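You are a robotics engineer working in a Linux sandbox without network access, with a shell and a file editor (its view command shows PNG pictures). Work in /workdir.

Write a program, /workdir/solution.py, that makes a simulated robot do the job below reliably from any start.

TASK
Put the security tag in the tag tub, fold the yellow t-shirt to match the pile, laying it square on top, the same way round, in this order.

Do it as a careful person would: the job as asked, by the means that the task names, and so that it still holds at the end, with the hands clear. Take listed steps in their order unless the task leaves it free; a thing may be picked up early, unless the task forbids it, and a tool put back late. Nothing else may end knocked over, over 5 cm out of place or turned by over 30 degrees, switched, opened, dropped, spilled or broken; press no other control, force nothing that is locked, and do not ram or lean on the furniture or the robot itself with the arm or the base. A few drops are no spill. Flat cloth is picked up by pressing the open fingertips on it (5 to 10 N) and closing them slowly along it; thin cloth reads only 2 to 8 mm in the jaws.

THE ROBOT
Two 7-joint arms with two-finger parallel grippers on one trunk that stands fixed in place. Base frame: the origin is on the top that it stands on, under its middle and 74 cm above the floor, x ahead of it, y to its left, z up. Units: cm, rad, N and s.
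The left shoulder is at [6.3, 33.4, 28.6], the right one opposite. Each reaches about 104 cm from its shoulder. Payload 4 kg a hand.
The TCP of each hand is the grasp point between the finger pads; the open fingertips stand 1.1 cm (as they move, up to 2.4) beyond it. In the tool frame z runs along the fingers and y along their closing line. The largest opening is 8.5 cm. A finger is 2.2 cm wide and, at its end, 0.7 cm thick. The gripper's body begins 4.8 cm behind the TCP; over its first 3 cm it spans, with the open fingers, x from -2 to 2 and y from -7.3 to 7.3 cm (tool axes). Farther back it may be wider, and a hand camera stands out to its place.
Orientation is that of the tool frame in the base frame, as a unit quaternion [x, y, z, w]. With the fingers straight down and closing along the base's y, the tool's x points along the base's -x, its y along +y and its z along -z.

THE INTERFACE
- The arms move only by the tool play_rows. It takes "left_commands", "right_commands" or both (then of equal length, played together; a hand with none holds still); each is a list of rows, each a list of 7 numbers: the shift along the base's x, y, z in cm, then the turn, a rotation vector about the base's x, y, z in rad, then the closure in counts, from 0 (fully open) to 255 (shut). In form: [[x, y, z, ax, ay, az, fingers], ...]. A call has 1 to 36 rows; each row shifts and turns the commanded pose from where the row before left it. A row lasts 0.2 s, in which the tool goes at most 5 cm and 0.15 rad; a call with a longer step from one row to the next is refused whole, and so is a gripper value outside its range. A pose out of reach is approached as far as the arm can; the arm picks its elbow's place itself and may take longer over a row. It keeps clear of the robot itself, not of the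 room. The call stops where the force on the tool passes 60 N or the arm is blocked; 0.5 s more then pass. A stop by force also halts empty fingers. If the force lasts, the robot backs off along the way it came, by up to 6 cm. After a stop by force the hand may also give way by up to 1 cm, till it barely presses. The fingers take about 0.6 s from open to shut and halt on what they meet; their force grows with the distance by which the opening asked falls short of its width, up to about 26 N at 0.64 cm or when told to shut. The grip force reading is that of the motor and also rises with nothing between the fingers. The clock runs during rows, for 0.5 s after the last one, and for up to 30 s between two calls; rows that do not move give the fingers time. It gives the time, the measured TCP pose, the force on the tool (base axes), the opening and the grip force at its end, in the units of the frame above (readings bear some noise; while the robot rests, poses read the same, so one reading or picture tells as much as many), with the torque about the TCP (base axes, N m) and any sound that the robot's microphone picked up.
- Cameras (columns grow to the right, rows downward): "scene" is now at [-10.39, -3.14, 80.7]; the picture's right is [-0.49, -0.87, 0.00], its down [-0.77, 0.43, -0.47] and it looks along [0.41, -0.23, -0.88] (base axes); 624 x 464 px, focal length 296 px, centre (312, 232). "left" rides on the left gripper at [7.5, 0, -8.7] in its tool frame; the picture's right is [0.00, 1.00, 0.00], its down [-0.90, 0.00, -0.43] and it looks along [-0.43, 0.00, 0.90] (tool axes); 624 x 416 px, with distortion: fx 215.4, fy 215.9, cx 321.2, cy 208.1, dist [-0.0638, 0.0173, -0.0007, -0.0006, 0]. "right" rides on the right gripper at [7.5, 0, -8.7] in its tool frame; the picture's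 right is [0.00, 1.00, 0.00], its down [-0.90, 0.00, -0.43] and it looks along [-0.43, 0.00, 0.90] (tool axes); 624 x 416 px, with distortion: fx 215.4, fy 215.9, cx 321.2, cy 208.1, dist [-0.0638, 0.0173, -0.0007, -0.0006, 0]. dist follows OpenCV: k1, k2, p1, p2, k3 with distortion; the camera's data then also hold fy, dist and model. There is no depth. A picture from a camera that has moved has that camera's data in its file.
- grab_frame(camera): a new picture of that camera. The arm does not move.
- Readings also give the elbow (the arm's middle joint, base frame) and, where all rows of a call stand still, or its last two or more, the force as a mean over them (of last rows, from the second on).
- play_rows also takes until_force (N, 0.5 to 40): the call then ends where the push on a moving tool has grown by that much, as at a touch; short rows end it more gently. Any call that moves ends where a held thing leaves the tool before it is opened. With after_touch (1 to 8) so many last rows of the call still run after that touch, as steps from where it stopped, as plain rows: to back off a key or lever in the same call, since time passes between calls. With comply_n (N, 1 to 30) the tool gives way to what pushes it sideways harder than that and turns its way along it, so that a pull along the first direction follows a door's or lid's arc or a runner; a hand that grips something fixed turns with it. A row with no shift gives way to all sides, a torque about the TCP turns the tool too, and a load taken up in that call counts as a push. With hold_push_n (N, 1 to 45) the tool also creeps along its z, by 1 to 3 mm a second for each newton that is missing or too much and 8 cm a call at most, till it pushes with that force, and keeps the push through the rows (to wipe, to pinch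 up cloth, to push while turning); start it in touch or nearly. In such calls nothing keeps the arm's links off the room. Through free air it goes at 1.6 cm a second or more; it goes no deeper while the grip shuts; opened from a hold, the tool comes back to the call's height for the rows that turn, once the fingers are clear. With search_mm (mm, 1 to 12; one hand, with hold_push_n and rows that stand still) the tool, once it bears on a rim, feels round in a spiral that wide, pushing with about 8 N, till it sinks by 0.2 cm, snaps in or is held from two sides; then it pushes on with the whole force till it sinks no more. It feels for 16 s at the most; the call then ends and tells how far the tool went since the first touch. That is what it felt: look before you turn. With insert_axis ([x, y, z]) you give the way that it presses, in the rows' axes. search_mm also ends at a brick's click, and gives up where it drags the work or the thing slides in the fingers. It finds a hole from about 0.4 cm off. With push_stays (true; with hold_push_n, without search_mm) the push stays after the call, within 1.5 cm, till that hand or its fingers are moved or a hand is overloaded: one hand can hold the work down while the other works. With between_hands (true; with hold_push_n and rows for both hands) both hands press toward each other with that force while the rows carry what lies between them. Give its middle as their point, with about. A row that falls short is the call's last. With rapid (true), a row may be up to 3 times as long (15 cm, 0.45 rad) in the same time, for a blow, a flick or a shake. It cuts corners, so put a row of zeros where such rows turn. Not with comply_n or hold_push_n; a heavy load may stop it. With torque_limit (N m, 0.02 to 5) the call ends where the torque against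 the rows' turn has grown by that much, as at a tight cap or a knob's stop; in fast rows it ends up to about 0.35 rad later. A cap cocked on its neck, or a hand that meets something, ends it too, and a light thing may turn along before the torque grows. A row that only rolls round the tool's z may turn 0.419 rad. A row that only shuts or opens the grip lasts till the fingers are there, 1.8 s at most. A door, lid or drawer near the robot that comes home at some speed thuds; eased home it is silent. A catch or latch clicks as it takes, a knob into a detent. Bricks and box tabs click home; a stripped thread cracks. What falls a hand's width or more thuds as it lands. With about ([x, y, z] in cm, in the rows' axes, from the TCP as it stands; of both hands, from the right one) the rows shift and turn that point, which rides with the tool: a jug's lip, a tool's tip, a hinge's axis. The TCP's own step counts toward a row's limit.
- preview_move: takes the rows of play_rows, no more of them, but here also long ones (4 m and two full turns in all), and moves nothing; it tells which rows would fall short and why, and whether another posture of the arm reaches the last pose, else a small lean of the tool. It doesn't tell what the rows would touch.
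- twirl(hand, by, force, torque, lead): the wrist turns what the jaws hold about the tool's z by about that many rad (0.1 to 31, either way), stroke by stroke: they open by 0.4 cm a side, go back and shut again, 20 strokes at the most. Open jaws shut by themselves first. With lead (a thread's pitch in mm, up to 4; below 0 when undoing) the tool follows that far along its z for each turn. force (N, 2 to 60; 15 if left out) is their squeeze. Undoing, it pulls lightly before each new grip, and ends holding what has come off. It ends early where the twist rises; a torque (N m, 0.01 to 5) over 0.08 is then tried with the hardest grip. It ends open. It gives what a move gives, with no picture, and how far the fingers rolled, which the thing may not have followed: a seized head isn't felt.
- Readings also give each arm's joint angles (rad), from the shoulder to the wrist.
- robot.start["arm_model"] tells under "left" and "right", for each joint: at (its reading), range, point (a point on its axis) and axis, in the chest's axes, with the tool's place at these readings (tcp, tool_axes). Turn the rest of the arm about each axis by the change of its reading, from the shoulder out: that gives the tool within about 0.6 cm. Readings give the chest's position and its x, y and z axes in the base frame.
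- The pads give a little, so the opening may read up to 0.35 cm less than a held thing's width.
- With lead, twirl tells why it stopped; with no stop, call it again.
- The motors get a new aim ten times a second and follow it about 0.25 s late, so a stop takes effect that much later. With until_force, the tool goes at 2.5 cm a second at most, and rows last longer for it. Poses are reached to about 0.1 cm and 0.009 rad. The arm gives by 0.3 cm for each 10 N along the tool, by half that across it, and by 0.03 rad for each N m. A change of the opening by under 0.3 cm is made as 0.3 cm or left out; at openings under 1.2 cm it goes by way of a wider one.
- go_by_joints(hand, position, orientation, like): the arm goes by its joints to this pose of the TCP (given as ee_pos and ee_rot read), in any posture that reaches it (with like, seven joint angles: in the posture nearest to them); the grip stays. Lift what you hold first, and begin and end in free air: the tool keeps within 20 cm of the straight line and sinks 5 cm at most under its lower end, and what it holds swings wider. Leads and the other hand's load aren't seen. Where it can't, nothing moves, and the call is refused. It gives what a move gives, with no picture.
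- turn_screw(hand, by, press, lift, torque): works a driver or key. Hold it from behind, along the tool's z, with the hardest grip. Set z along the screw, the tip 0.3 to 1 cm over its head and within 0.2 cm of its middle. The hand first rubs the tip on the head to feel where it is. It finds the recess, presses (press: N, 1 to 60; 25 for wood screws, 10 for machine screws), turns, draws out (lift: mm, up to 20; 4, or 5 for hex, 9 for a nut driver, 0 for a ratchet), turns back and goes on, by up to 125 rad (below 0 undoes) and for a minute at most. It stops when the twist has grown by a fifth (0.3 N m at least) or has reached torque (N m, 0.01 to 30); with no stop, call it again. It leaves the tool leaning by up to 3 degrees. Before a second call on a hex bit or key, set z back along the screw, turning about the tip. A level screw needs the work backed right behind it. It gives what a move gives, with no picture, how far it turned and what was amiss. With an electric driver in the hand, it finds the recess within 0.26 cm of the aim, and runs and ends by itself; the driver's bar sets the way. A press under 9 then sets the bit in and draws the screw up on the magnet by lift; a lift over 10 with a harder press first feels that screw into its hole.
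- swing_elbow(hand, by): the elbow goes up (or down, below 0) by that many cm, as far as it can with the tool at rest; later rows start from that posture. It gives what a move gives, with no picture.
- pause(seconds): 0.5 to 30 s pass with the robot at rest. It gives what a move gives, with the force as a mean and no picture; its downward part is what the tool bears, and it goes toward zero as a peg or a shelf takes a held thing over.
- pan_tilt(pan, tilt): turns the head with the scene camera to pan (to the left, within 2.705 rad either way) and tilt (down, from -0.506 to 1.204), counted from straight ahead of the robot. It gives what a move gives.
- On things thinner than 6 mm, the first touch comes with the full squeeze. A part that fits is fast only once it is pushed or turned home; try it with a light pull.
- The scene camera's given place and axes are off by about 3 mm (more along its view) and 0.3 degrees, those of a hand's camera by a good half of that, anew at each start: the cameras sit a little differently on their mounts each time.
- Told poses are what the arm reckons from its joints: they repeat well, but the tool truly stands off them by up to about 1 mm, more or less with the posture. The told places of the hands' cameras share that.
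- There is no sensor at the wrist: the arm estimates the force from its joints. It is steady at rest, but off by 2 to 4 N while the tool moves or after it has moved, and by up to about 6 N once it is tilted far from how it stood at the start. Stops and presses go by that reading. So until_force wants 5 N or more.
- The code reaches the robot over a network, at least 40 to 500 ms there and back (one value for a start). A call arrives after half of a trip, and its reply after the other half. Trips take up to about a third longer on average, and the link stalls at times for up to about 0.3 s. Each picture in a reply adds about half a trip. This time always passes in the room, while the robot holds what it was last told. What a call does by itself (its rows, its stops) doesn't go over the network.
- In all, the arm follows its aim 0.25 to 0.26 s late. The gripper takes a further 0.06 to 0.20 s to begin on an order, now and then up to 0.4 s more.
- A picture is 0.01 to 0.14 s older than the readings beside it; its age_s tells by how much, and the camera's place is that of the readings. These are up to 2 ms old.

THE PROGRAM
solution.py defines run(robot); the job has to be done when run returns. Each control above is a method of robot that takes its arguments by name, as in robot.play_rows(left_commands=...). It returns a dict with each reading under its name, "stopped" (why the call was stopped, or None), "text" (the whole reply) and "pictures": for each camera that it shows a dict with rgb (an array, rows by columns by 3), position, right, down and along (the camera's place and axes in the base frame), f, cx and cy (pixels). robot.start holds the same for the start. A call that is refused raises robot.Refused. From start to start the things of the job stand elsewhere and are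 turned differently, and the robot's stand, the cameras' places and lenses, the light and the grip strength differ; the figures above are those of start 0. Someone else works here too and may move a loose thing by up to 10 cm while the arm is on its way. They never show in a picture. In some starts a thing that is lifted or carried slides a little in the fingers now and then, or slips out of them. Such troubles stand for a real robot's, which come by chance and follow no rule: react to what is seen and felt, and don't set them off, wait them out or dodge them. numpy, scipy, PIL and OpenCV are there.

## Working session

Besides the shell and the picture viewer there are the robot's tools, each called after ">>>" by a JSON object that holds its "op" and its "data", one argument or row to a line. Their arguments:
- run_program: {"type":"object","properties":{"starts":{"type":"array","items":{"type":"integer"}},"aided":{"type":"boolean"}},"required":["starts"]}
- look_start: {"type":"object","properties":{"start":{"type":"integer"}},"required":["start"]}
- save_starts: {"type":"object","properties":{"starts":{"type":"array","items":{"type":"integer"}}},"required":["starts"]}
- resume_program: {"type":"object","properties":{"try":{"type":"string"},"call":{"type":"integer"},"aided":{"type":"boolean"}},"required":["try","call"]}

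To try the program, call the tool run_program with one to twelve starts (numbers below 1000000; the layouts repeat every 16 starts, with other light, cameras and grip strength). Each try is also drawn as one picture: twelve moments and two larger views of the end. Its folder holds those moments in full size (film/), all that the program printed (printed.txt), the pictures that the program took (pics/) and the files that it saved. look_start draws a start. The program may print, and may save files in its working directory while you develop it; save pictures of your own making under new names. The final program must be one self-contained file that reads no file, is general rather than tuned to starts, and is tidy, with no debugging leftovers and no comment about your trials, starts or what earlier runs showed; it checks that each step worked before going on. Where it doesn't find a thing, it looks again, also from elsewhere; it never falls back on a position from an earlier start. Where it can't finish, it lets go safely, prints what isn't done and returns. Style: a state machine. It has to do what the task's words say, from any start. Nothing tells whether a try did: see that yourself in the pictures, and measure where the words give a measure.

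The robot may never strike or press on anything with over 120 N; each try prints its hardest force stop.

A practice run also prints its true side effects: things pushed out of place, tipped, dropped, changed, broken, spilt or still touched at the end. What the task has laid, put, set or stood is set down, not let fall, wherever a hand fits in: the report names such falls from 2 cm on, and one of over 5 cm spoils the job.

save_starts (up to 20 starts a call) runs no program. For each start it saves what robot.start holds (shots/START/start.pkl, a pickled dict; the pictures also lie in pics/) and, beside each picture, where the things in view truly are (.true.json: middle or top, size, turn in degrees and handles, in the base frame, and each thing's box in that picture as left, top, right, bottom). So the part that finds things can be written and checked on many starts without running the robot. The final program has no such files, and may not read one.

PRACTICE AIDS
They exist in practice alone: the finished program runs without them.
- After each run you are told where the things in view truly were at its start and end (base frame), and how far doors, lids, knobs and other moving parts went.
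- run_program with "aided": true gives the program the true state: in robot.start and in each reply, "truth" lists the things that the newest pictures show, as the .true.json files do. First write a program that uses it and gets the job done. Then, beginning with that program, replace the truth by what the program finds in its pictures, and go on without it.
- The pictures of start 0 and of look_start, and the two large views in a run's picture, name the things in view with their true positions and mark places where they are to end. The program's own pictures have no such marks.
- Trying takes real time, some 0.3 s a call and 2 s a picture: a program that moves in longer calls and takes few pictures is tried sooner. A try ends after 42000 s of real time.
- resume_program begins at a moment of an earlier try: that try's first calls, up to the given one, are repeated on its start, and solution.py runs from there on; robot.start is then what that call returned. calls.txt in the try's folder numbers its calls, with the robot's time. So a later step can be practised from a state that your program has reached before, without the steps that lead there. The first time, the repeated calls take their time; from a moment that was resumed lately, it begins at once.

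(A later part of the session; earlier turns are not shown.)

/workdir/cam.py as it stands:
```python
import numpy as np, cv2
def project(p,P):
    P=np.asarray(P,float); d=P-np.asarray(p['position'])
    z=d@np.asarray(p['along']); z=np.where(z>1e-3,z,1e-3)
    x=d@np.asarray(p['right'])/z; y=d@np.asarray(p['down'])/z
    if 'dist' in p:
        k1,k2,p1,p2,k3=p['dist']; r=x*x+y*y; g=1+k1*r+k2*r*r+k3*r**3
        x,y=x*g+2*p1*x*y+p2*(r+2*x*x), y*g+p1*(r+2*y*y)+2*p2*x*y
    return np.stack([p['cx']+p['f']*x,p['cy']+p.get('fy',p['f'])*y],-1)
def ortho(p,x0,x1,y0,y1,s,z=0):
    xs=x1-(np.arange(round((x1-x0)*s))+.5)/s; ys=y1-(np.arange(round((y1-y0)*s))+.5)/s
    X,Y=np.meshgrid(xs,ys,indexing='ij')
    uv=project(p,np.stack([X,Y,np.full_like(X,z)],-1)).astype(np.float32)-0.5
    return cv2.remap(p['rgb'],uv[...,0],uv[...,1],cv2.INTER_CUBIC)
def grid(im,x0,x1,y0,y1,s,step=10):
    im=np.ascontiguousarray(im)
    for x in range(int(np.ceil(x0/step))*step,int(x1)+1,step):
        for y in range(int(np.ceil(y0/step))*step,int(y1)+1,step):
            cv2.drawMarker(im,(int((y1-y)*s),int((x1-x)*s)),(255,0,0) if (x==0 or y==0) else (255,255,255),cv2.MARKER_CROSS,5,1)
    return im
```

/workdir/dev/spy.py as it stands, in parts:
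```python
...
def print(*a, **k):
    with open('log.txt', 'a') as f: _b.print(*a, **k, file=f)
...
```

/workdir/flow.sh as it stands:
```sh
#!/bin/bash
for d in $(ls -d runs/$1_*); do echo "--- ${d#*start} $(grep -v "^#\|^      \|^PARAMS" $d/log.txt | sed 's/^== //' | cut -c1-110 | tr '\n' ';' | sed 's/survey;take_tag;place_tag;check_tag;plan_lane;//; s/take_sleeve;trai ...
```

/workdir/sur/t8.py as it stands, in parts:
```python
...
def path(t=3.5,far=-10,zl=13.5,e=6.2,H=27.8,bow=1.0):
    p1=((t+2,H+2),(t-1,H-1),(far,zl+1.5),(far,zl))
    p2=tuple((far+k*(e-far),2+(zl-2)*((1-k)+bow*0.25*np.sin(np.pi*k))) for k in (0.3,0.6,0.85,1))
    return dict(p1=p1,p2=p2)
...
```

>>> {"op": "run_program", "data": {
  "starts": [352,353,354,355,357,358,360,362,363,365,366,367],
  "aided": true
}}

```text
start 352: the simulator could not run this start; take another

start 353: the simulator could not run this start; take another

start 354: the program ran to its end; ended at 238 s after 94 calls; force stops 0; side effects: none; picture: runs/025_start354/film.png
truly, at the start (base frame, cm): security tag middle [2.0, 23.0, 1.1], turned -79.0 degrees; tag tub top [19.3, 26.7, 0.4], turned 119.0 degrees; yellow t-shirt middle [26.5, -10.7, 2.8], its own corners (two of the hem, then the upper outer ends) [[30.4, -17.5, 0.2], [22.5, -12.1, 0.1], [34.0, -6.3, 0.1], [31.5, -10.1, 3.6]], the middle of its top edge [30.6, -9.1, 2.9], 22% lying open
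truly, at the end (base frame, cm): security tag middle [18.6, 26.8, 1.5], turned -11.0 degrees; tag tub top [19.3, 26.7, 0.4], turned 119.0 degrees; yellow t-shirt middle [24.9, -51.2, 7.6], its own corners (two of the hem, then the upper outer ends) [[33.5, -52.3, 6.4], [31.9, -54.7, 6.6], [28.5, -48.1, 6.3], [25.4, -56.6, 7.6]], the middle of its top edge [35.9, -54.8, 6.3], 28% lying open; folded yellow t-shirt middle [25.0, -51.6, 5.2], turned -109.0 degrees; folded yellow t-shirt middle [25.0, -52.4, 3.1], turned -108.0 degrees; folded yellow t-shirt middle [25.5, -52.3, 1.0], turned -108.0 degrees

start 355: the program ran to its end; ended at 318 s after 115 calls; force stops 0; side effects: none; picture: runs/025_start355/film.png
truly, at the start (base frame, cm): security tag middle [4.7, 13.1, 1.1], turned -14.0 degrees; tag tub top [17.8, 21.0, 0.4], turned 15.0 degrees; yellow t-shirt middle [17.9, -10.0, 2.8], its own corners (two of the hem, then the upper outer ends) [[22.6, -16.3, 0.2], [14.0, -11.8, 0.1], [24.8, -4.7, 0.1], [22.7, -8.8, 3.7]], the middle of its top edge [21.8, -7.9, 2.9], 22% lying open; tag tub middle [17.8, 21.0, 2.5], turned 15.0 degrees
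truly, at the end (base frame, cm): security tag middle [18.0, 21.5, 1.5], turned -121.0 degrees; tag tub top [17.9, 21.2, 0.4], turned 15.0 degrees; yellow t-shirt middle [21.9, -51.7, 7.6], its own corners (two of the hem, then the upper outer ends) [[29.3, -52.4, 6.4], [29.8, -54.6, 6.6], [23.7, -49.8, 6.3], [22.8, -56.1, 7.8]], the middle of its top edge [32.7, -53.4, 6.7], 27% lying open; folded yellow t-shirt middle [21.8, -52.4, 5.2], turned -97.0 degrees; folded yellow t-shirt middle [22.1, -53.4, 3.1], turned -96.0 degrees; folded yellow t-shirt middle [21.9, -53.1, 1.0], turned -96.0 degrees

start 357: the program ran to its end; ended at 257 s after 102 calls; force stops 0; side effects: none; picture: runs/025_start357/film.png
truly, at the start (base frame, cm): security tag middle [26.2, -15.5, 1.1], turned 156.0 degrees; tag tub top [10.1, -19.1, 0.4], turned 90.0 degrees; yellow t-shirt middle [17.9, 14.1, 2.8], its own corners (two of the hem, then the upper outer ends) [[11.0, 17.6, 0.2], [20.6, 17.5, 0.1], [14.2, 6.3, 0.1], [14.2, 10.9, 3.7]], the middle of its top edge [15.4, 10.4, 2.9], 22% lying open
truly, at the end (base frame, cm): security tag middle [9.6, -19.4, 1.5], turned 45.0 degrees; tag tub top [10.1, -19.2, 0.4], turned 90.0 degrees; yellow t-shirt middle [13.9, 50.7, 7.6], its own corners (two of the hem, then the upper outer ends) [[5.1, 50.5, 6.4], [7.3, 51.2, 6.4], [10.6, 48.2, 6.3], [12.4, 54.4, 7.4]], the middle of its top edge [2.0, 52.7, 6.3], 29% lying open; folded yellow t-shirt middle [13.4, 51.2, 5.2], turned 80.0 degrees; folded yellow t-shirt middle [13.2, 52.5, 3.1], turned 81.0 degrees; folded yellow t-shirt middle [12.8, 52.3, 1.0], turned 79.0 degrees

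start 358: the program ran to its end; ended at 267 s after 101 calls; force stops 0; side effects: none; picture: runs/025_start358/film.png
truly, at the start (base frame, cm): security tag middle [26.7, -7.2, 1.1], turned -71.0 degrees; tag tub top [10.1, -19.1, 0.4], turned 90.0 degrees; yellow t-shirt middle [12.0, 15.5, 2.8], its own corners (two of the hem, then the upper outer ends) [[8.3, 22.3, 0.2], [16.1, 16.7, 0.1], [4.4, 11.2, 0.1], [7.0, 15.0, 3.7]], the middle of its top edge [7.8, 13.9, 2.9], 22% lying open; tag tub middle [10.1, -19.1, 2.5], turned 90.0 degrees
truly, at the end (base frame, cm): security tag middle [9.8, -19.4, 1.5], turned -135.0 degrees; tag tub top [10.1, -19.1, 0.4], turned 90.0 degrees; yellow t-shirt middle [18.8, 52.3, 7.7], its own corners (two of the hem, then the upper outer ends) [[9.5, 49.4, 6.4], [10.7, 53.6, 6.4], [18.7, 49.9, 6.3], [15.1, 54.0, 8.6]], the middle of its top edge [7.3, 53.8, 6.4], 27% lying open; folded yellow t-shirt middle [18.1, 51.8, 5.2], turned 87.0 degrees; folded yellow t-shirt middle [17.8, 52.5, 3.1], turned 88.0 degrees; folded yellow t-shirt middle [17.4, 52.4, 1.0], turned 87.0 degrees

start 360: the program ran to its end; ended at 262 s after 103 calls; force stops 0; side effects: none; picture: runs/025_start360/film.png
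truly, at the start (base frame, cm): security tag middle [34.2, -12.5, 1.1], turned 76.0 degrees; tag tub top [10.1, -19.1, 0.4], turned 90.0 degrees; yellow t-shirt middle [16.7, 14.2, 2.8], its own corners (two of the hem, then the upper outer ends) [[10.8, 19.2, 0.2], [20.1, 16.7, 0.1], [11.1, 7.5, 0.1], [12.3, 11.9, 3.6]], the middle of its top edge [13.4, 11.2, 2.9], 22% lying open
truly, at the end (base frame, cm): security tag middle [9.9, -18.9, 1.5], turned 179.0 degrees; tag tub top [10.1, -19.1, 0.4], turned 90.0 degrees; yellow t-shirt middle [18.9, 57.9, 7.5], its own corners (two of the hem, then the upper outer ends) [[5.8, 55.6, 6.4], [10.9, 61.2, 6.4], [18.8, 55.2, 6.3], [15.7, 63.1, 7.4]], the middle of its top edge [8.2, 60.1, 7.0], 27% lying open; folded yellow t-shirt middle [17.7, 57.7, 5.2], turned 78.0 degrees; folded yellow t-shirt middle [17.6, 58.9, 3.1], turned 79.0 degrees; folded yellow t-shirt middle [17.4, 58.9, 1.0], turned 80.0 degrees

start 362: the simulator could not run this start; take another

start 363: the program ran to its end; ended at 260 s after 101 calls; force stops 0; side effects: none; picture: runs/025_start363/film.png
truly, at the start (base frame, cm): security tag middle [3.1, 19.9, 1.1], turned -150.0 degrees; tag tub top [19.9, 19.1, 0.4], turned -90.0 degrees; yellow t-shirt middle [21.3, -10.3, 2.8], its own corners (two of the hem, then the upper outer ends) [[27.8, -14.5, 0.2], [18.3, -13.3, 0.1], [26.0, -2.9, 0.1], [25.4, -7.5, 3.7]], the middle of its top edge [24.2, -6.9, 2.9], 22% lying open; tag tub middle [19.9, 19.1, 2.5], turned -90.0 degrees
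truly, at the end (base frame, cm): security tag middle [19.8, 19.2, 1.5], turned -46.0 degrees; tag tub top [19.8, 19.2, 0.4], turned -90.0 degrees; yellow t-shirt middle [8.5, -51.0, 7.5], its own corners (two of the hem, then the upper outer ends) [[16.8, -50.0, 6.5], [15.7, -51.9, 6.6], [10.9, -46.9, 6.3], [11.0, -55.1, 7.3]], the middle of its top edge [20.0, -51.9, 6.3], 27% lying open; folded yellow t-shirt middle [8.9, -50.9, 5.2], turned -93.0 degrees; folded yellow t-shirt middle [9.3, -51.7, 3.1], turned -93.0 degrees; folded yellow t-shirt middle [9.0, -51.2, 1.0], turned -93.0 degrees

start 365: the program ran to its end; ended at 624 s after 217 calls; force stops 0; side effects: none; picture: runs/025_start365/film.png
truly, at the start (base frame, cm): security tag middle [31.8, -20.4, 1.1], turned -60.0 degrees; tag tub top [10.1, -19.1, 0.4], turned 90.0 degrees; yellow t-shirt middle [19.6, 8.5, 2.8], its own corners (two of the hem, then the upper outer ends) [[12.6, 11.9, 0.2], [22.3, 11.9, 0.1], [15.9, 0.6, 0.1], [15.9, 5.2, 3.6]], the middle of its top edge [17.2, 4.8, 2.9], 22% lying open
truly, at the end (base frame, cm): security tag middle [9.8, -19.5, 1.5], turned -135.0 degrees; tag tub top [10.1, -19.1, 0.4], turned 90.0 degrees; yellow t-shirt middle [6.4, 58.5, 7.5], its own corners (two of the hem, then the upper outer ends) [[-5.0, 60.8, 6.4], [-0.9, 61.7, 6.4], [2.1, 55.9, 6.3], [6.6, 63.6, 7.2]], the middle of its top edge [-2.1, 65.5, 6.4], 26% lying open; folded yellow t-shirt middle [6.8, 58.9, 5.2], turned 58.0 degrees; folded yellow t-shirt middle [7.1, 59.1, 3.1], turned 60.0 degrees; folded yellow t-shirt middle [6.7, 58.9, 1.0], turned 60.0 degrees

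start 366: the program ran to its end; ended at 234 s after 88 calls; force stops 0; side effects: none; picture: runs/025_start366/film.png
truly, at the start (base frame, cm): security tag middle [12.3, 15.7, 1.1], turned 179.0 degrees; tag tub top [24.9, 24.1, 0.4], turned -90.0 degrees; yellow t-shirt middle [19.3, -6.1, 2.8], its own corners (two of the hem, then the upper outer ends) [[24.4, -12.0, 0.2], [15.6, -8.1, 0.1], [25.8, -0.3, 0.1], [24.1, -4.5, 3.6]], the middle of its top edge [23.1, -3.6, 2.9], 22% lying open; tag tub middle [24.9, 24.1, 2.5], turned -90.0 degrees
truly, at the end (base frame, cm): security tag middle [25.0, 24.3, 1.5], turned -91.0 degrees; tag tub top [24.9, 24.1, 0.4], turned -90.0 degrees; yellow t-shirt middle [27.5, -43.7, 7.5], its own corners (two of the hem, then the upper outer ends) [[36.3, -40.5, 6.7], [34.7, -44.3, 7.3], [28.8, -39.2, 6.3], [30.4, -47.4, 7.8]], the middle of its top edge [38.7, -43.5, 6.6], 27% lying open; folded yellow t-shirt middle [27.4, -44.3, 5.2], turned -83.0 degrees; folded yellow t-shirt middle [28.0, -44.3, 3.1], turned -82.0 degrees; folded yellow t-shirt middle [28.5, -44.1, 1.0], turned -84.0 degrees

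start 367: the program ran to its end; ended at 256 s after 102 calls; force stops 0; side effects: none; picture: runs/025_start367/film.png
truly, at the start (base frame, cm): security tag middle [39.4, -14.6, 1.1], turned -66.0 degrees; tag tub top [28.0, -18.5, 0.4], turned -168.0 degrees; yellow t-shirt middle [18.4, 10.8, 2.8], its own corners (two of the hem, then the upper outer ends) [[13.7, 17.0, 0.2], [22.3, 12.6, 0.1], [11.5, 5.5, 0.1], [13.6, 9.6, 3.7]], the middle of its top edge [14.5, 8.6, 2.9], 22% lying open; tag tub middle [28.0, -18.5, 2.5], turned -168.0 degrees
truly, at the end (base frame, cm): security tag middle [27.8, -18.4, 1.5], turned -79.0 degrees; tag tub top [28.0, -18.5, 0.4], turned -167.0 degrees; yellow t-shirt middle [13.8, 59.3, 7.5], its own corners (two of the hem, then the upper outer ends) [[3.3, 60.1, 6.5], [7.0, 64.7, 6.4], [12.8, 55.8, 6.3], [11.4, 64.4, 7.4]], the middle of its top edge [3.5, 64.4, 6.4], 29% lying open; folded yellow t-shirt middle [12.8, 59.4, 5.2], turned 67.0 degrees; folded yellow t-shirt middle [12.9, 59.9, 3.1], turned 69.0 degrees; folded yellow t-shirt middle [12.7, 59.9, 1.0], turned 70.0 degrees
```

```bash
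cd /workdir; ls -d runs/025*; ./flow.sh 025 500; python hangdir.py 025 | cut -c1-170; python meas.py 025; python dev/t_flat2.py 025 2>&1 | head -12
```

```text
runs/025_start352
runs/025_start353
runs/025_start354
runs/025_start355
runs/025_start357
runs/025_start358
runs/025_start360
runs/025_start362
runs/025_start363
runs/025_start365
runs/025_start366
runs/025_start367
--- 352 [STO];C;lay_flat;take_waist;halve;fetch_pile;take_side;lay_on_pile;
--- 353 [STO];C;lay_flat;take_waist;halve;fetch_pile;take_side;lay_on_pile;
--- 354 survey;take_tag;[STO];C;lay_flat;take_waist;halve;fetch_pile;take_side;lay_on_pile;inspect;return_pile;finish;
--- 355 [STO];C;lay_flat;take_waist;take_waist;lay_halved;lay_halved: stopped in row 4 (left hand): the held thing left the tool; the commanded pose is now the measured;put_back;take_waist;halve;fetch_pile;take_side;lay_on_pile;inspect;return_pile;finish;
--- 357 [STO];C;lay_flat;take_waist;halve;fetch_pile;take_side;lay_on_pile;inspect;return_pile;finish;
--- 358 [STO];C;lay_flat;take_waist;halve;fetch_pile;take_side;lay_on_pile;inspect;return_pile;finish;
--- 360 [STO];C;lay_flat;take_waist;halve;fetch_pile;take_side;lay_on_pile;inspect;return_pile;finish;
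--- 362 [STO];C;lay_flat;take_waist;halve;fetch_pile;take_side;lay_on_pile;
--- 363 [STO];C;lay_flat;take_waist;halve;fetch_pile;take_side;lay_on_pile;inspect;return_pile;finish;
--- 365 [STO];C;lay_flat;take_waist;take_waist;halve;the shirt is not neatly halved;C;open_out;C;take_sleeve;trail;take_other_sleeve;change_ends;take_sleeve;trail;take_other_sleeve;change_ends;[STO];C;take_sleeve;trail;take_other_sleeve;change_ends;take_sleeve;trail;take_other_sleeve;change_ends;take_sleeve;trail;take_other_sleeve;change_ends;[STO];C;[STO];C;lay_flat;take_waist;halve;fetch_pile;take_side;lay_on_pile;inspect;return_pile;finish;
--- 366 [STO];C;lay_flat;take_waist;halve;fetch_pile;take_side;lay_on_pile;inspect;return_pile;finish;
--- 367 [STO];C;lay_flat;take_waist;halve;fetch_pile;take_side;lay_on_pile;inspect;return_pile;finish;
025/352 L 0 l pin(9,-19) yaw 215->130 ( -85) hangy -15.1 n22 cuff hd   +9 r 8.5 c-h   -8 12.7 neck  +92| tail c 30.3 x29.8 h 18.7 x31.0
025/353 L 1 l pin(11,14) yaw 221->145 ( -76) hangy -12.3 n20 cuff hd  -22 r 8.6 c-h  -37 12.4 neck  +70| tail c 28.9 x24.0 h 19.9 x30.4
025/354 L 2 r pin(35,-5) yaw 216->165 ( -51) hangy  10.4 n18 cuff hd  +32 r 8.9 c-h  +25 12.7 neck +141| tail c 28.9 x23.8 h 22.0 x30.7
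025/355 L 3 r pin(26,-3) yaw 223->165 ( -58) hangy   5.4 n17 cuff hd   -1 r 8.2 c-h   -7 13.0 neck  +73| tail c 29.9 x31.6 h 21.9 x29.7
025/357 L 5 l pin(15,4) yaw 231->115 (-116) hangy  -3.2 n24 cuff hd   +8 r10.0 c-h  -14 12.6 neck  +69| tail c 31.2 x26.6 h 22.8 x34.9
025/358 L 6 l pin(3,9) yaw 193->115 ( -78) hangy  -3.3 n21 cuff hd  +20 r 8.4 c-h   -1 12.0 neck +118| tail c 29.3 x31.8 h 18.0 x28.0
025/360 L 8 l pin(11,6) yaw 231->130 (-101) hangy  -2.9 n23 cuff hd  +26 r10.8 c-h   +5 10.0 neck  +84| tail c 31.1 x31.5 h 22.3 x35.0
025/362 L10 l pin(16,-30) yaw 219->145 ( -74) hangy -14.9 n20 cuff hd  +27 r 8.5 c-h   +6 13.4 neck  +85| tail c 29.4 x31.9 h 14.4 x31.6
025/363 L11 r pin(26,-1) yaw 246->166 ( -80) hangy   2.7 n20 cuff hd   +6 r 9.2 c-h  -10 12.5 neck  +97| tail c 30.5 x26.5 h 20.5 x27.8
025/365 L13 l pin(16,-1) yaw 233->115 (-118) hangy  -3.2 n25 cuff hd  -18 r 8.3 c-h  -33 11.8 neck  +75| tail c 29.7 x22.8 h 22.7 x31.2
025/366 L14 r pin(26,2) yaw 229->165 ( -64) hangy   8.3 n18 cuff hd  +15 r 7.2 c-h  -29 11.9 neck +101| tail c 30.0 x32.0 h 24.9 x20.1
025/367 L15 l pin(11,3) yaw 234->145 ( -89) hangy  -2.4 n21 cuff hd  -16 r 6.6 c-h  -32 12.0 neck  +84| tail c 29.0 x26.0 h 21.8 x34.4
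352 --
353 --
354 B co 11.5 8.5 ci 10.6 -9.2 wo -10.6 7.1 wi -9.9 -8.6 | neck 11.4 -0.6 mid -0.1 -0.4 top 11.0 est 0.9 -0.0 1 | 21.8 0.4 2.6 0.4
355 B co 11.3 8.2 ci 10.0 -9.9 wo -8.7 7.5 wi -9.9 -8.5 | neck 10.8 -0.5 mid -0.1 -0.7 top 10.4 est 0.4 -0.1 1 | 22.0 0.4 2.0 -1.1
357 A co 11.5 8.4 ci 9.3 -9.3 wo -10.0 9.0 wi -10.7 -8.8 | neck 11.4 -0.6 mid -0.7 -0.4 top 10.1 est -0.6 0.4 3 | 22.6 0.1 3.0 0.7
358 A co 10.1 9.6 ci 8.9 -7.6 wo -11.5 8.3 wi -10.2 -8.3 | neck 10.9 1.5 mid -0.7 0.6 top 10.0 est -0.6 0.4 2 | 22.6 -1.2 3.0 0.0
360 A co 9.3 9.1 ci 10.2 -9.1 wo -10.5 8.5 wi -10.0 -8.3 | neck 9.8 0.3 mid -1.1 0.5 top 11.6 est -0.9 0.6 3 | 21.0 1.3 0.0 -1.6
362 --
363 B co 11.0 9.2 ci 10.1 -9.0 wo -10.9 8.0 wi -9.7 -8.2 | neck 11.1 0.3 mid -0.4 0.1 top 10.9 est 0.3 0.4 -0 | 22.2 -0.4 2.4 -0.0
365 A co 11.0 8.3 ci 10.9 -8.9 wo -10.0 7.0 wi -9.5 -8.8 | neck 11.0 1.1 mid 0.1 -0.6 top 10.2 est -0.4 0.5 2 | 22.6 0.4 0.6 -0.1
366 B co 11.5 8.3 ci 10.4 -9.7 wo -9.8 8.2 wi -9.0 -8.4 | neck 11.4 0.4 mid 0.2 -0.6 top 11.5 est 0.7 0.3 1 | 22.2 0.8 2.0 -0.4
367 A co 9.5 9.6 ci 9.3 -9.1 wo -10.9 9.7 wi -9.9 -8.9 | neck 10.5 0.9 mid -0.9 0.3 top 9.7 est -0.4 0.6 2 | 22.4 -0.2 2.0 0.6
```

```bash
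cd /workdir; for s in 352 353 362 357 367; do echo "-- $s"; awk '/^== take_side/{c++} c>=1' runs/025_start$s/log.txt | awk '/^== inspect/{exit} 1' | grep -v "pile \[" | tail -12 | cut -c1-215; done; ls runs/025_start352 | grep -v pkl; for d in runs/0*; do [ -f $d/log.txt ] && [ ! -f $d/film.png ] && echo $d $(grep "^==" $d/log.txt | tail -1) $(grep "^#" $d/log.txt | tail -1 | cut -c1-30); done
```

```text
-- 352
#62 t=163.0 real=9   r [40.8,-12.0,15.1] 180 [-3,0] F0 w5.6 q[0.5,0.4,0.0,1.8,-0.1,1.0,-0.5] n12
#63 t=166.9 real=117   l [24.7,-11.9,0.6] 180 [10,0] F5 w0.59 q[1.8,0.9,0.9,1.8,-0.8,0.7,-0.6] n13 r [40.9,-12.0,0.5] 180 [-3,0] F7 w0.77 q[0.5,0.7,0.0,1.9,-0.1,0.6,-0.4] n13
      shirt hem [[22.4, -17.1, 0.2], [23.3, 11.0, 0.5]] slv [[31.4, 19.0, 0.8], [33.2, -20.2, 0.1]] neck [21.5, -4.7, 0.7] top 3.4 open 0.48
== lay_on_pile
#64 t=170.3 real=178   l [22.2,6.0,32.4] 180 [-2,4] F4 w0.59 q[2.2,0.1,1.4,1.7,-0.1,1.5,-0.8] n12 r [38.2,5.8,32.6] 180 [1,33] F1 w0.73 q[0.4,0.2,-0.2,1.7,-0.5,1.0,-0.4] n12
      shirt hem [[19.8, 4.5, 27.1], [21.7, 4.5, 9.0]] slv [[27.8, 10.4, 2.2], [28.0, 3.6, 19.6]] neck [18.9, 6.3, 26.4] top 34.6 open 0.11
#65 t=173.2 real=122   l [19.6,24.8,38.7] 176 [-12,8] F3 w0.59 q[2.1,-0.5,0.9,1.7,0.2,1.9,-1.2] n10 r [35.8,23.7,38.9] 176 [3,42] F1 w0.73 q[0.7,0.3,-0.3,1.4,-0.4,0.8,-0.8] n10
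      shirt hem [[17.1, 23.3, 33.8], [19.0, 22.9, 15.6]] slv [[25.0, 28.3, 8.8], [25.2, 23.1, 25.9]] neck [16.4, 24.9, 33.2] top 40.9 open 0.1
#66 t=176.8 real=157   l [20.9,44.3,21.3] 176 [-12,8] F4 w0.59 q[1.7,-0.9,1.0,2.2,0.6,1.8,-0.9] n14 r [37.3,45.7,21.4] 176 [3,42] F1 w0.73 q[1.0,0.9,-0.1,0.9,-0.3,0.7,-1.0] n14
      shirt hem [[18.7, 42.6, 16.5], [20.5, 32.9, 7.7]] slv [[25.7, 27.8, 6.5], [26.8, 42.0, 8.8]] neck [17.5, 44.1, 15.9] top 23.4 open 0.23
#67 t=None real=12 grab_frame scene
      shirt hem [[18.7, 42.6, 16.4], [20.5, 32.9, 7.7]] slv [[25.7, 27.8, 6.5], [26.9, 42.0, 8.8]] neck [17.5, 44.1, 15.8] top 23.4 open 0.23
-- 353
#70 t=197.3 real=7   r [38.4,-9.3,15.1] 180 [-3,0] F2 w5.42 q[0.3,0.4,-0.4,1.8,0.2,1.0,-0.8] n12
#71 t=201.1 real=109   l [21.9,-9.2,0.6] 180 [10,0] F7 w0.77 q[1.6,0.7,0.3,1.9,-0.1,0.5,-1.2] n13 r [38.5,-9.3,0.5] 180 [-3,0] F9 w0.84 q[0.4,0.7,-0.3,2.0,0.3,0.6,-0.9] n13
      shirt hem [[20.2, -13.7, 0.2], [22.3, 13.4, 0.4]] slv [[27.2, 21.4, 0.4], [27.2, -21.3, 0.9]] neck [17.9, -1.9, 0.2] top 3.1 open 0.49
== lay_on_pile
#72 t=205.1 real=189   l [21.7,8.7,32.5] 180 [-2,0] F2 w0.73 q[1.5,-0.1,0.5,1.8,0.0,1.4,-1.0] n12 r [38.4,8.8,32.6] 180 [6,32] F2 w0.77 q[0.2,0.2,-0.7,1.7,-0.2,0.8,-0.7] n12
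      shirt hem [[19.9, 8.0, 27.8], [21.4, 8.2, 8.7]] slv [[27.4, 10.7, 0.8], [26.8, 7.4, 20.6]] neck [18.0, 10.3, 25.2] top 34.8 open 0.09
#73 t=208.0 real=108   l [21.9,28.8,38.8] 168 [-12,0] F1 w0.73 q[1.5,-0.4,0.8,1.7,0.1,1.9,-0.5] n11 r [38.2,25.3,38.9] 168 [9,41] F3 w0.77 q[0.6,0.4,-0.5,1.3,-0.1,0.7,-1.2] n11
      shirt hem [[19.7, 28.5, 34.4], [21.7, 27.0, 15.1]] slv [[27.6, 31.0, 7.2], [26.5, 26.9, 26.9]] neck [18.6, 31.3, 32.0] top 41.3 open 0.1
#74 t=211.7 real=140   l [26.1,47.9,21.2] 168 [-12,0] F1 w0.73 q[1.5,-0.7,1.4,2.1,0.7,1.6,-0.2] n14 r [43.0,47.0,21.4] 168 [9,41] F2 w0.77 q[1.0,1.0,-0.3,0.7,0.1,0.7,-1.3] n14
      shirt hem [[24.1, 47.4, 16.9], [24.3, 36.8, 8.0]] slv [[27.7, 29.9, 6.4], [30.9, 44.9, 10.0]] neck [22.3, 49.8, 14.5] top 23.8 open 0.26
#75 t=None real=12 grab_frame scene
      shirt hem [[24.1, 47.4, 16.9], [24.3, 36.8, 8.0]] slv [[27.7, 29.9, 6.4], [30.9, 44.9, 10.0]] neck [22.3, 49.7, 14.5] top 23.8 open 0.26
-- 362
#62 t=165.8 real=8   r [40.5,-12.1,15.0] 180 [-3,0] F2 w5.56 q[0.2,0.5,-0.5,1.8,0.2,1.0,-0.8] n12
#63 t=169.2 real=78   l [24.9,-11.6,0.6] 180 [10,0] F7 w0.72 q[1.5,0.8,0.4,1.8,-0.2,0.6,-1.1] n13 r [40.5,-12.0,0.5] 180 [-3,0] F8 w0.72 q[0.3,0.7,-0.3,1.9,0.4,0.6,-0.9] n13
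      shirt hem [[24.1, -16.1, 0.2], [23.3, 10.9, 0.2]] slv [[31.1, 18.3, 1.5], [30.0, -20.1, 0.1]] neck [21.3, -4.0, 0.2] top 3.6 open 0.48
== lay_on_pile
#64 t=173.2 real=176   l [22.1,6.1,32.4] 180 [-3,3] F0 w0.68 q[1.5,0.1,0.5,1.7,-0.0,1.5,-1.0] n12 r [37.7,5.7,32.4] 180 [0,33] F1 w0.68 q[-0.1,0.3,-0.9,1.7,-0.3,0.9,-0.6] n12
      shirt hem [[20.7, 5.1, 27.4], [21.2, 4.9, 8.9]] slv [[28.2, 10.0, 2.3], [27.2, 3.7, 20.6]] neck [18.2, 6.3, 25.1] top 34.8 open 0.1
#65 t=176.7 real=160   l [19.2,24.5,38.7] 178 [-14,6] F1 w0.68 q[1.4,-0.2,0.7,1.7,0.1,1.9,-0.7] n10 r [35.0,23.8,38.8] 178 [2,42] F1 w0.68 q[0.4,0.4,-0.8,1.4,-0.1,0.8,-1.0] n10
      shirt hem [[17.9, 22.9, 34.2], [18.3, 22.4, 15.6]] slv [[25.1, 27.6, 8.9], [24.2, 22.4, 27.0]] neck [15.4, 24.8, 32.0] top 41.5 open 0.1
#66 t=180.9 real=204   l [19.9,44.0,21.2] 178 [-14,6] F2 w0.68 q[1.3,-0.5,1.2,2.2,0.5,1.4,-0.4] n14 r [35.8,46.0,21.3] 178 [2,42] F1 w0.68 q[0.9,1.0,-0.5,0.9,0.1,0.6,-1.2] n14
      shirt hem [[19.0, 42.5, 16.8], [19.5, 33.7, 8.4]] slv [[26.0, 29.6, 7.3], [25.3, 42.0, 9.7]] neck [15.8, 44.0, 14.7] top 24.0 open 0.24
#67 t=None real=11 grab_frame scene
      shirt hem [[19.0, 42.6, 16.8], [19.5, 33.7, 8.4]] slv [[26.0, 29.6, 7.3], [25.3, 42.0, 9.8]] neck [15.8, 44.0, 14.7] top 24.0 open 0.24
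-- 357
#74 t=199.0 real=248   l [25.7,53.1,21.3] 171 [-10,-6] F3 w0.61 q[0.0,0.2,0.9,1.9,-0.1,1.2,1.1] n14 r [41.7,53.2,21.4] 172 [8,50] F2 w0.61 q[0.9,1.2,-0.6,0.6,0.4,0.6,-1.3] n14
      shirt hem [[24.6, 51.5, 15.8], [25.5, 41.1, 7.5]] slv [[28.1, 36.9, 7.2], [31.6, 50.7, 10.1]] neck [21.5, 54.2, 15.4] top 24.2 open 0.24
#75 t=None real=10 grab_frame scene
      shirt hem [[24.6, 51.4, 15.9], [25.5, 41.1, 7.6]] slv [[28.1, 36.9, 7.2], [31.6, 50.7, 10.1]] neck [21.5, 54.3, 15.4] top 24.2 open 0.24
#76 t=202.3 real=558   l [23.0,35.0,8.5] 171 [-10,-6] F3 w0.61 q[0.4,0.3,0.7,2.5,-0.3,0.7,0.8] n13 r [38.4,30.8,8.6] 172 [8,50] F3 w0.61 q[0.6,0.9,-0.5,1.7,0.4,-0.2,-1.4] n13
      shirt hem [[22.6, 39.0, 6.4], [24.9, 39.8, 6.4]] slv [[28.2, 36.7, 6.3], [30.1, 42.8, 7.6]] neck [19.8, 41.2, 6.3] top 11.4 open 0.26
#77 t=204.3 real=207   l [23.2,35.6,17.5] 171 [-10,-6] F2 w2.93 q[0.5,-0.0,0.7,2.3,-0.0,1.1,0.4] n7 r [38.4,26.6,15.7] 172 [8,50] F3 w2.93 q[0.5,0.8,-0.6,1.8,0.5,-0.1,-1.4] n7
      shirt hem [[22.7, 39.2, 6.4], [25.0, 39.8, 6.4]] slv [[28.2, 36.7, 6.3], [30.1, 42.9, 7.4]] neck [19.7, 41.5, 6.3] top 10.1 open 0.28
#78 t=205.3 real=4   l [21.2,35.6,24.6] 171 [-10,-6] F4 w2.93 q[0.5,-0.2,0.6,2.2,0.1,1.3,0.2] n2 r [39.4,26.6,22.8] 172 [8,50] F2 w2.93 q[0.3,0.7,-0.8,1.7,0.4,0.1,-1.4] n2
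#79 t=209.8 real=12   r [39.8,-58.2,28.2] 165 [0,0] F1 w2.93 q[-1.4,0.7,-1.6,1.5,0.7,1.6,-0.3] n19
#80 t=214.5 real=13 go_by_joints  r [40.0,-58.0,28.0] 165 [0,0] F2 w2.93 q[-0.6,0.3,0.0,1.5,0.0,1.3,0.4]
#81 t=218.0 real=9   l [39.8,58.1,28.1] 195 [0,0] F2 w2.93 q[0.1,0.4,1.1,1.6,-0.4,1.4,0.8] n11
-- 367
      shirt hem [[26.9, 60.4, 17.4], [26.1, 50.1, 7.3]] slv [[32.5, 42.6, 7.4], [33.1, 57.0, 9.6]] neck [25.5, 61.1, 14.3] top 24.0 open 0.22
#74 t=None real=6 grab_frame scene
      shirt hem [[26.9, 60.3, 17.4], [26.1, 50.2, 7.3]] slv [[32.6, 42.7, 7.4], [33.1, 57.1, 9.5]] neck [25.5, 60.9, 14.3] top 24.0 open 0.22
#75 t=186.2 real=371   l [22.8,42.0,8.6] 163 [-6,-4] F2 w0.6 q[1.6,-0.7,1.6,2.5,0.8,0.9,-0.3] n13 r [38.1,35.6,8.5] 163 [22,56] F2 w0.64 q[1.1,0.9,0.0,1.8,0.2,-0.6,-1.6] n13
      shirt hem [[22.3, 45.1, 7.0], [25.9, 49.9, 6.4]] slv [[32.3, 41.6, 6.3], [30.3, 50.0, 7.4]] neck [22.4, 49.5, 6.4] top 11.2 open 0.27
#76 t=188.4 real=282   l [22.7,42.5,17.7] 163 [-6,-4] F2 w2.88 q[1.3,-0.7,1.2,2.3,0.6,1.3,-0.1] n7 r [37.1,31.0,15.0] 163 [22,56] F2 w2.88 q[1.1,0.7,0.0,1.9,0.2,-0.6,-1.6] n7
      shirt hem [[22.5, 45.1, 6.5], [25.9, 50.0, 6.4]] slv [[32.3, 41.6, 6.3], [30.3, 50.0, 7.4]] neck [22.5, 49.4, 6.4] top 9.7 open 0.29
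#77 t=189.3 real=4   l [20.7,42.5,24.6] 163 [-6,-4] F1 w2.88 q[1.1,-0.7,0.9,2.2,0.4,1.5,-0.1] n2 r [38.1,31.0,21.9] 163 [22,56] F1 w2.88 q[1.0,0.6,-0.0,1.9,0.3,-0.4,-1.7] n2
#78 t=194.7 real=16   r [40.1,-58.0,27.9] 165 [0,0] F1 w2.88 q[-0.3,0.3,0.4,1.5,3.0,-1.3,-2.6] n21
#79 t=211.2 real=49 go_by_joints  r [40.0,-58.0,28.0] 165 [0,0] F2 w2.88 q[-0.6,0.3,0.0,1.5,-0.0,1.3,0.4]
#80 t=213.4 real=7   l [39.8,58.0,28.1] 195 [0,0] F1 w2.88 q[1.6,-0.7,1.6,1.6,0.7,1.6,-0.3] n8
#81 t=219.9 real=17 go_by_joints  l [40.0,58.0,27.9] 195 [0,0] F1 w2.88 q[-0.6,0.3,0.0,1.5,-0.0,1.3,0.4]
log.txt
pics
printed.txt
solution.py
runs/016_start1 == take_waist #32 t=88.4 real=23 l [17.4,1
runs/016_start5 == take_waist #30 t=82.3 real=19 l [16.8,2
runs/022_start321 == take_hem #50 t=159.9 real=11 l [21.0,
runs/022_start322 == spread #51 t=154.3 real=384 l [42.6
runs/025_start352 == lay_on_pile #67 t=None real=12 grab_frame
runs/025_start353 == lay_on_pile #75 t=None real=12 grab_frame
runs/025_start362 == lay_on_pile #67 t=None real=11 grab_frame
```

```bash
cd /workdir; cat > realt.py <<'EOF'
import sys,glob,re,collections,numpy as np
D=collections.defaultdict(list); tot={}
for run in sys.argv[1:]:
  for d in sorted(glob.glob(f'runs/{run}_*')):
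    st='';k=0;T=0
    for l in open(d+'/log.txt'):
        if l.startswith('== '): st=l[3:].strip();k=0
        m=re.match(r'#\d+ t=(\S+) real=(\d+)',l)
        if m:
            T+=int(m[2])
            if m[1]!='None':
                k+=1; n=re.findall(r' n(\d+)',l); D[st,k].append((int(m[2]),int(n[0]) if n else 0))
    tot[d[-3:]]=T//60
for k,v in D.items():
    v=np.array(v)
    if v[:,0].max()>240: print(k,len(v),'rows',int(np.median(v[:,1])),'med',int(np.median(v[:,0])),'max',v[:,0].max())
print(tot)
EOF
python realt.py 025; echo; python realt.py 024 022; grep -h -B3 -A3 "broke the call" runs/02*/log.txt | cut -c1-150 | grep -v shirt | head -20; nproc; uptime
```

```text
('trail', 1) 20 rows 20 med 193 max 344
('take_side', 3) 12 rows 13 med 111 max 312
('lay_on_pile', 1) 12 rows 12 med 177 max 465
('lay_on_pile', 3) 12 rows 14 med 194 max 487
('lay_on_pile', 4) 9 rows 13 med 371 max 558
('lay_on_pile', 5) 9 rows 7 med 185 max 282
('return_pile', 4) 9 rows 10 med 114 max 361
('return_pile', 10) 7 rows 17 med 133 max 281
('open_out', 3) 1 rows 15 med 484 max 484
('open_out', 4) 1 rows 7 med 248 max 248
{'352': 51, '353': 51, '354': 58, '355': 85, '357': 76, '358': 75, '360': 74, '362': 52, '363': 76, '365': 162, '366': 60, '367': 72}

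('take_sleeve', 2) 136 rows 13 med 82 max 324
('trail', 1) 77 rows 18 med 160 max 526
('trail', 2) 74 rows 14 med 100 max 327
('take_other_sleeve', 1) 76 rows 17 med 140 max 320
('take_other_sleeve', 2) 76 rows 13 med 109 max 252
('spread', 1) 70 rows 20 med 168 max 384
('spread', 2) 69 rows 16 med 139 max 297
('lay_on_pile', 3) 14 rows 14 med 161 max 320
('lay_on_pile', 4) 10 rows 13 med 165 max 303
('drag_out', 1) 42 rows 20 med 129 max 311
('drag_out', 2) 35 rows 20 med 151 max 297
{'336': 166, '337': 29, '338': 28, '339': 161, '340': 165, '342': 176, '343': 171, '344': 70, '345': 178, '346': 164, '347': 163, '351': 163, '320': 91, '321': 50, '322': 46, '323': 156, '324': 143, '325': 126, '327': 69, '329': 110, '331': 130, '333': 139, '334': 118, '335': 155}
#29 t=73.4 real=324   l [36.7,-2.1,0.8] 16 [0,0] F14 w1.17 q[0.6,0.8,-0.3,1.8,0.4,0.7,1.7] n13
== trail
#30 REFUSED play_rows the controller broke the call off; the robot may have moved
going on from where the hands are, since the controller broke the call off; the robot may have moved
#31 t=81.7 real=37 pause 
#32 t=83.5 real=58   l [30.0,-3.0,49.4] 190 [1,-1] F2 w0.75 q[1.0,0.4,0.1,0.7,-0.0,2.1,-1.1] n6
2
 23:45:01 up 23:09,  0 users,  load average: 0.36, 0.15, 0.04
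```

```bash
cd /workdir; python - <<'EOF'
import glob,re
for run in ('025','019','016','022'):
  for d in sorted(glob.glob(f'runs/{run}_*')):
    st='';T=0;out=[]
    for l in open(d+'/log.txt'):
        if l.startswith('== '): st=l[3:].strip()
        m=re.match(r'#\d+ t=(\S+) real=(\d+)',l)
        if m:
            if st=='lay_on_pile' and m[1]!='None' and len(out)<5: out.append(f'{T/60:.0f}m:{m[2]}')
            T+=int(m[2])
    import os
    if run in('025','019') or not os.path.exists(d+'/film.png'): print(d[5:],*out,'end',round(T/60,1),'' if os.path.exists(d+'/film.png') else 'DEAD')
EOF
cat runs/025_start352/printed.txt | tail -5; ls -la --time-style=full-iso runs/025_start352/{log.txt,printed.txt} runs/025_start353/log.txt runs/025_start362/log.txt runs/025_start357/log.txt runs/025_start354/log.txt; ls -la --time-style=full-iso runs/025_start352/*.pkl | tail -2
```

```text
025_start352 44m:178 47m:122 49m:157 end 51.8 DEAD
025_start353 44m:189 47m:108 49m:140 end 51.2 DEAD
025_start354 39m:110 41m:86 43m:161 46m:197 49m:86 end 58.8 
025_start355 61m:465 68m:144 71m:224 75m:168 78m:71 end 85.4 
025_start357 46m:149 49m:103 50m:248 55m:558 64m:207 end 76.1 
025_start358 46m:189 49m:110 51m:487 60m:462 67m:123 end 75.8 
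025_start360 46m:188 49m:110 51m:260 55m:509 64m:195 end 74.9 
025_start362 43m:176 46m:160 48m:204 end 52.1 DEAD
025_start363 47m:147 50m:102 51m:343 57m:500 66m:199 end 76.6 
025_start365 150m:92 152m:77 153m:86 155m:124 157m:63 end 162.7 
025_start366 39m:123 41m:102 43m:179 46m:239 50m:185 end 60.1 
025_start367 41m:193 44m:162 47m:184 50m:371 56m:282 end 72.8 
019_start320 54m:506 63m:221 67m:218 71m:118 73m:4 end 77.0 
019_start321 60m:441 68m:222 72m:245 76m:130 79m:17 end 84.7 
019_start322 59m:414 66m:193 70m:213 73m:145 76m:4 end 80.6 
019_start323 59m:469 67m:205 71m:248 76m:123 78m:19 end 83.2 
019_start324 56m:489 64m:261 69m:227 73m:147 76m:5 end 83.4 
019_start325 59m:419 67m:193 70m:198 73m:132 76m:8 end 81.9 
019_start327 58m:407 65m:197 69m:269 73m:137 76m:10 end 80.8 
019_start329 end 39.5 
019_start331 58m:453 66m:196 69m:223 73m:155 76m:5 end 82.7 
019_start333 49m:513 57m:264 62m:216 66m:126 68m:4 end 76.8 
019_start334 end 50.1 
019_start335 51m:548 60m:281 65m:194 68m:120 70m:4 end 79.0 
016_start1 end 6.1 DEAD
016_start5 end 5.7 DEAD
022_start321 end 50.8 DEAD
022_start322 end 46.5 DEAD
-rw-r--r-- 1 agent agent 12060 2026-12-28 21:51:15.896747975 +0000 runs/025_start352/log.txt
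-rw-r--r-- 1 agent agent     0 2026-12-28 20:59:22.508033907 +0000 runs/025_start352/printed.txt
-rw-r--r-- 1 agent agent 12594 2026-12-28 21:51:19.762708000 +0000 runs/025_start353/log.txt
-rw-r--r-- 1 agent agent 15375 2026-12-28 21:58:59.973955328 +0000 runs/025_start354/log.txt
-rw-r--r-- 1 agent agent 16373 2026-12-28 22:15:32.908029077 +0000 runs/025_start357/log.txt
-rw-r--r-- 1 agent agent 11587 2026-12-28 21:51:28.815739305 +0000 runs/025_start362/log.txt
-rw-r--r-- 1 agent agent 870602 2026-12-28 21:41:07.703941970 +0000 runs/025_start352/p060_take_side.pkl
-rw-r--r-- 1 agent agent 870481 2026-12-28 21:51:15.897307305 +0000 runs/025_start352/p067_lay_on_pile.pkl
```

```bash
cd /workdir; python stage.py 025 check_halved:-1,inspect:0 6 300 19 4 354 355 357 358 360 363 365 366 367; cp v/m.png v/m1.png; python - <<'EOF'
import cv2,glob
print(sorted(glob.glob('runs/025_start360/film/*'))); print(cv2.imread('runs/025_start360/film.png').shape)
EOF
```

```text
['runs/025_start360/film/00_0s.png', 'runs/025_start360/film/01_17s.png', 'runs/025_start360/film/02_37s.png', 'runs/025_start360/film/03_51s.png', 'runs/025_start360/film/04_76s.png', 'runs/025_start360/film/05_97s.png', 'runs/025_start360/film/06_108s.png', 'runs/025_start360/film/07_136s.png', 'runs/025_start360/film/08_152s.png', 'runs/025_start360/film/09_190s.png', 'runs/025_start360/film/10_224s.png', 'runs/025_start360/film/11_262s.png']
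(1000, 1280, 3)
```

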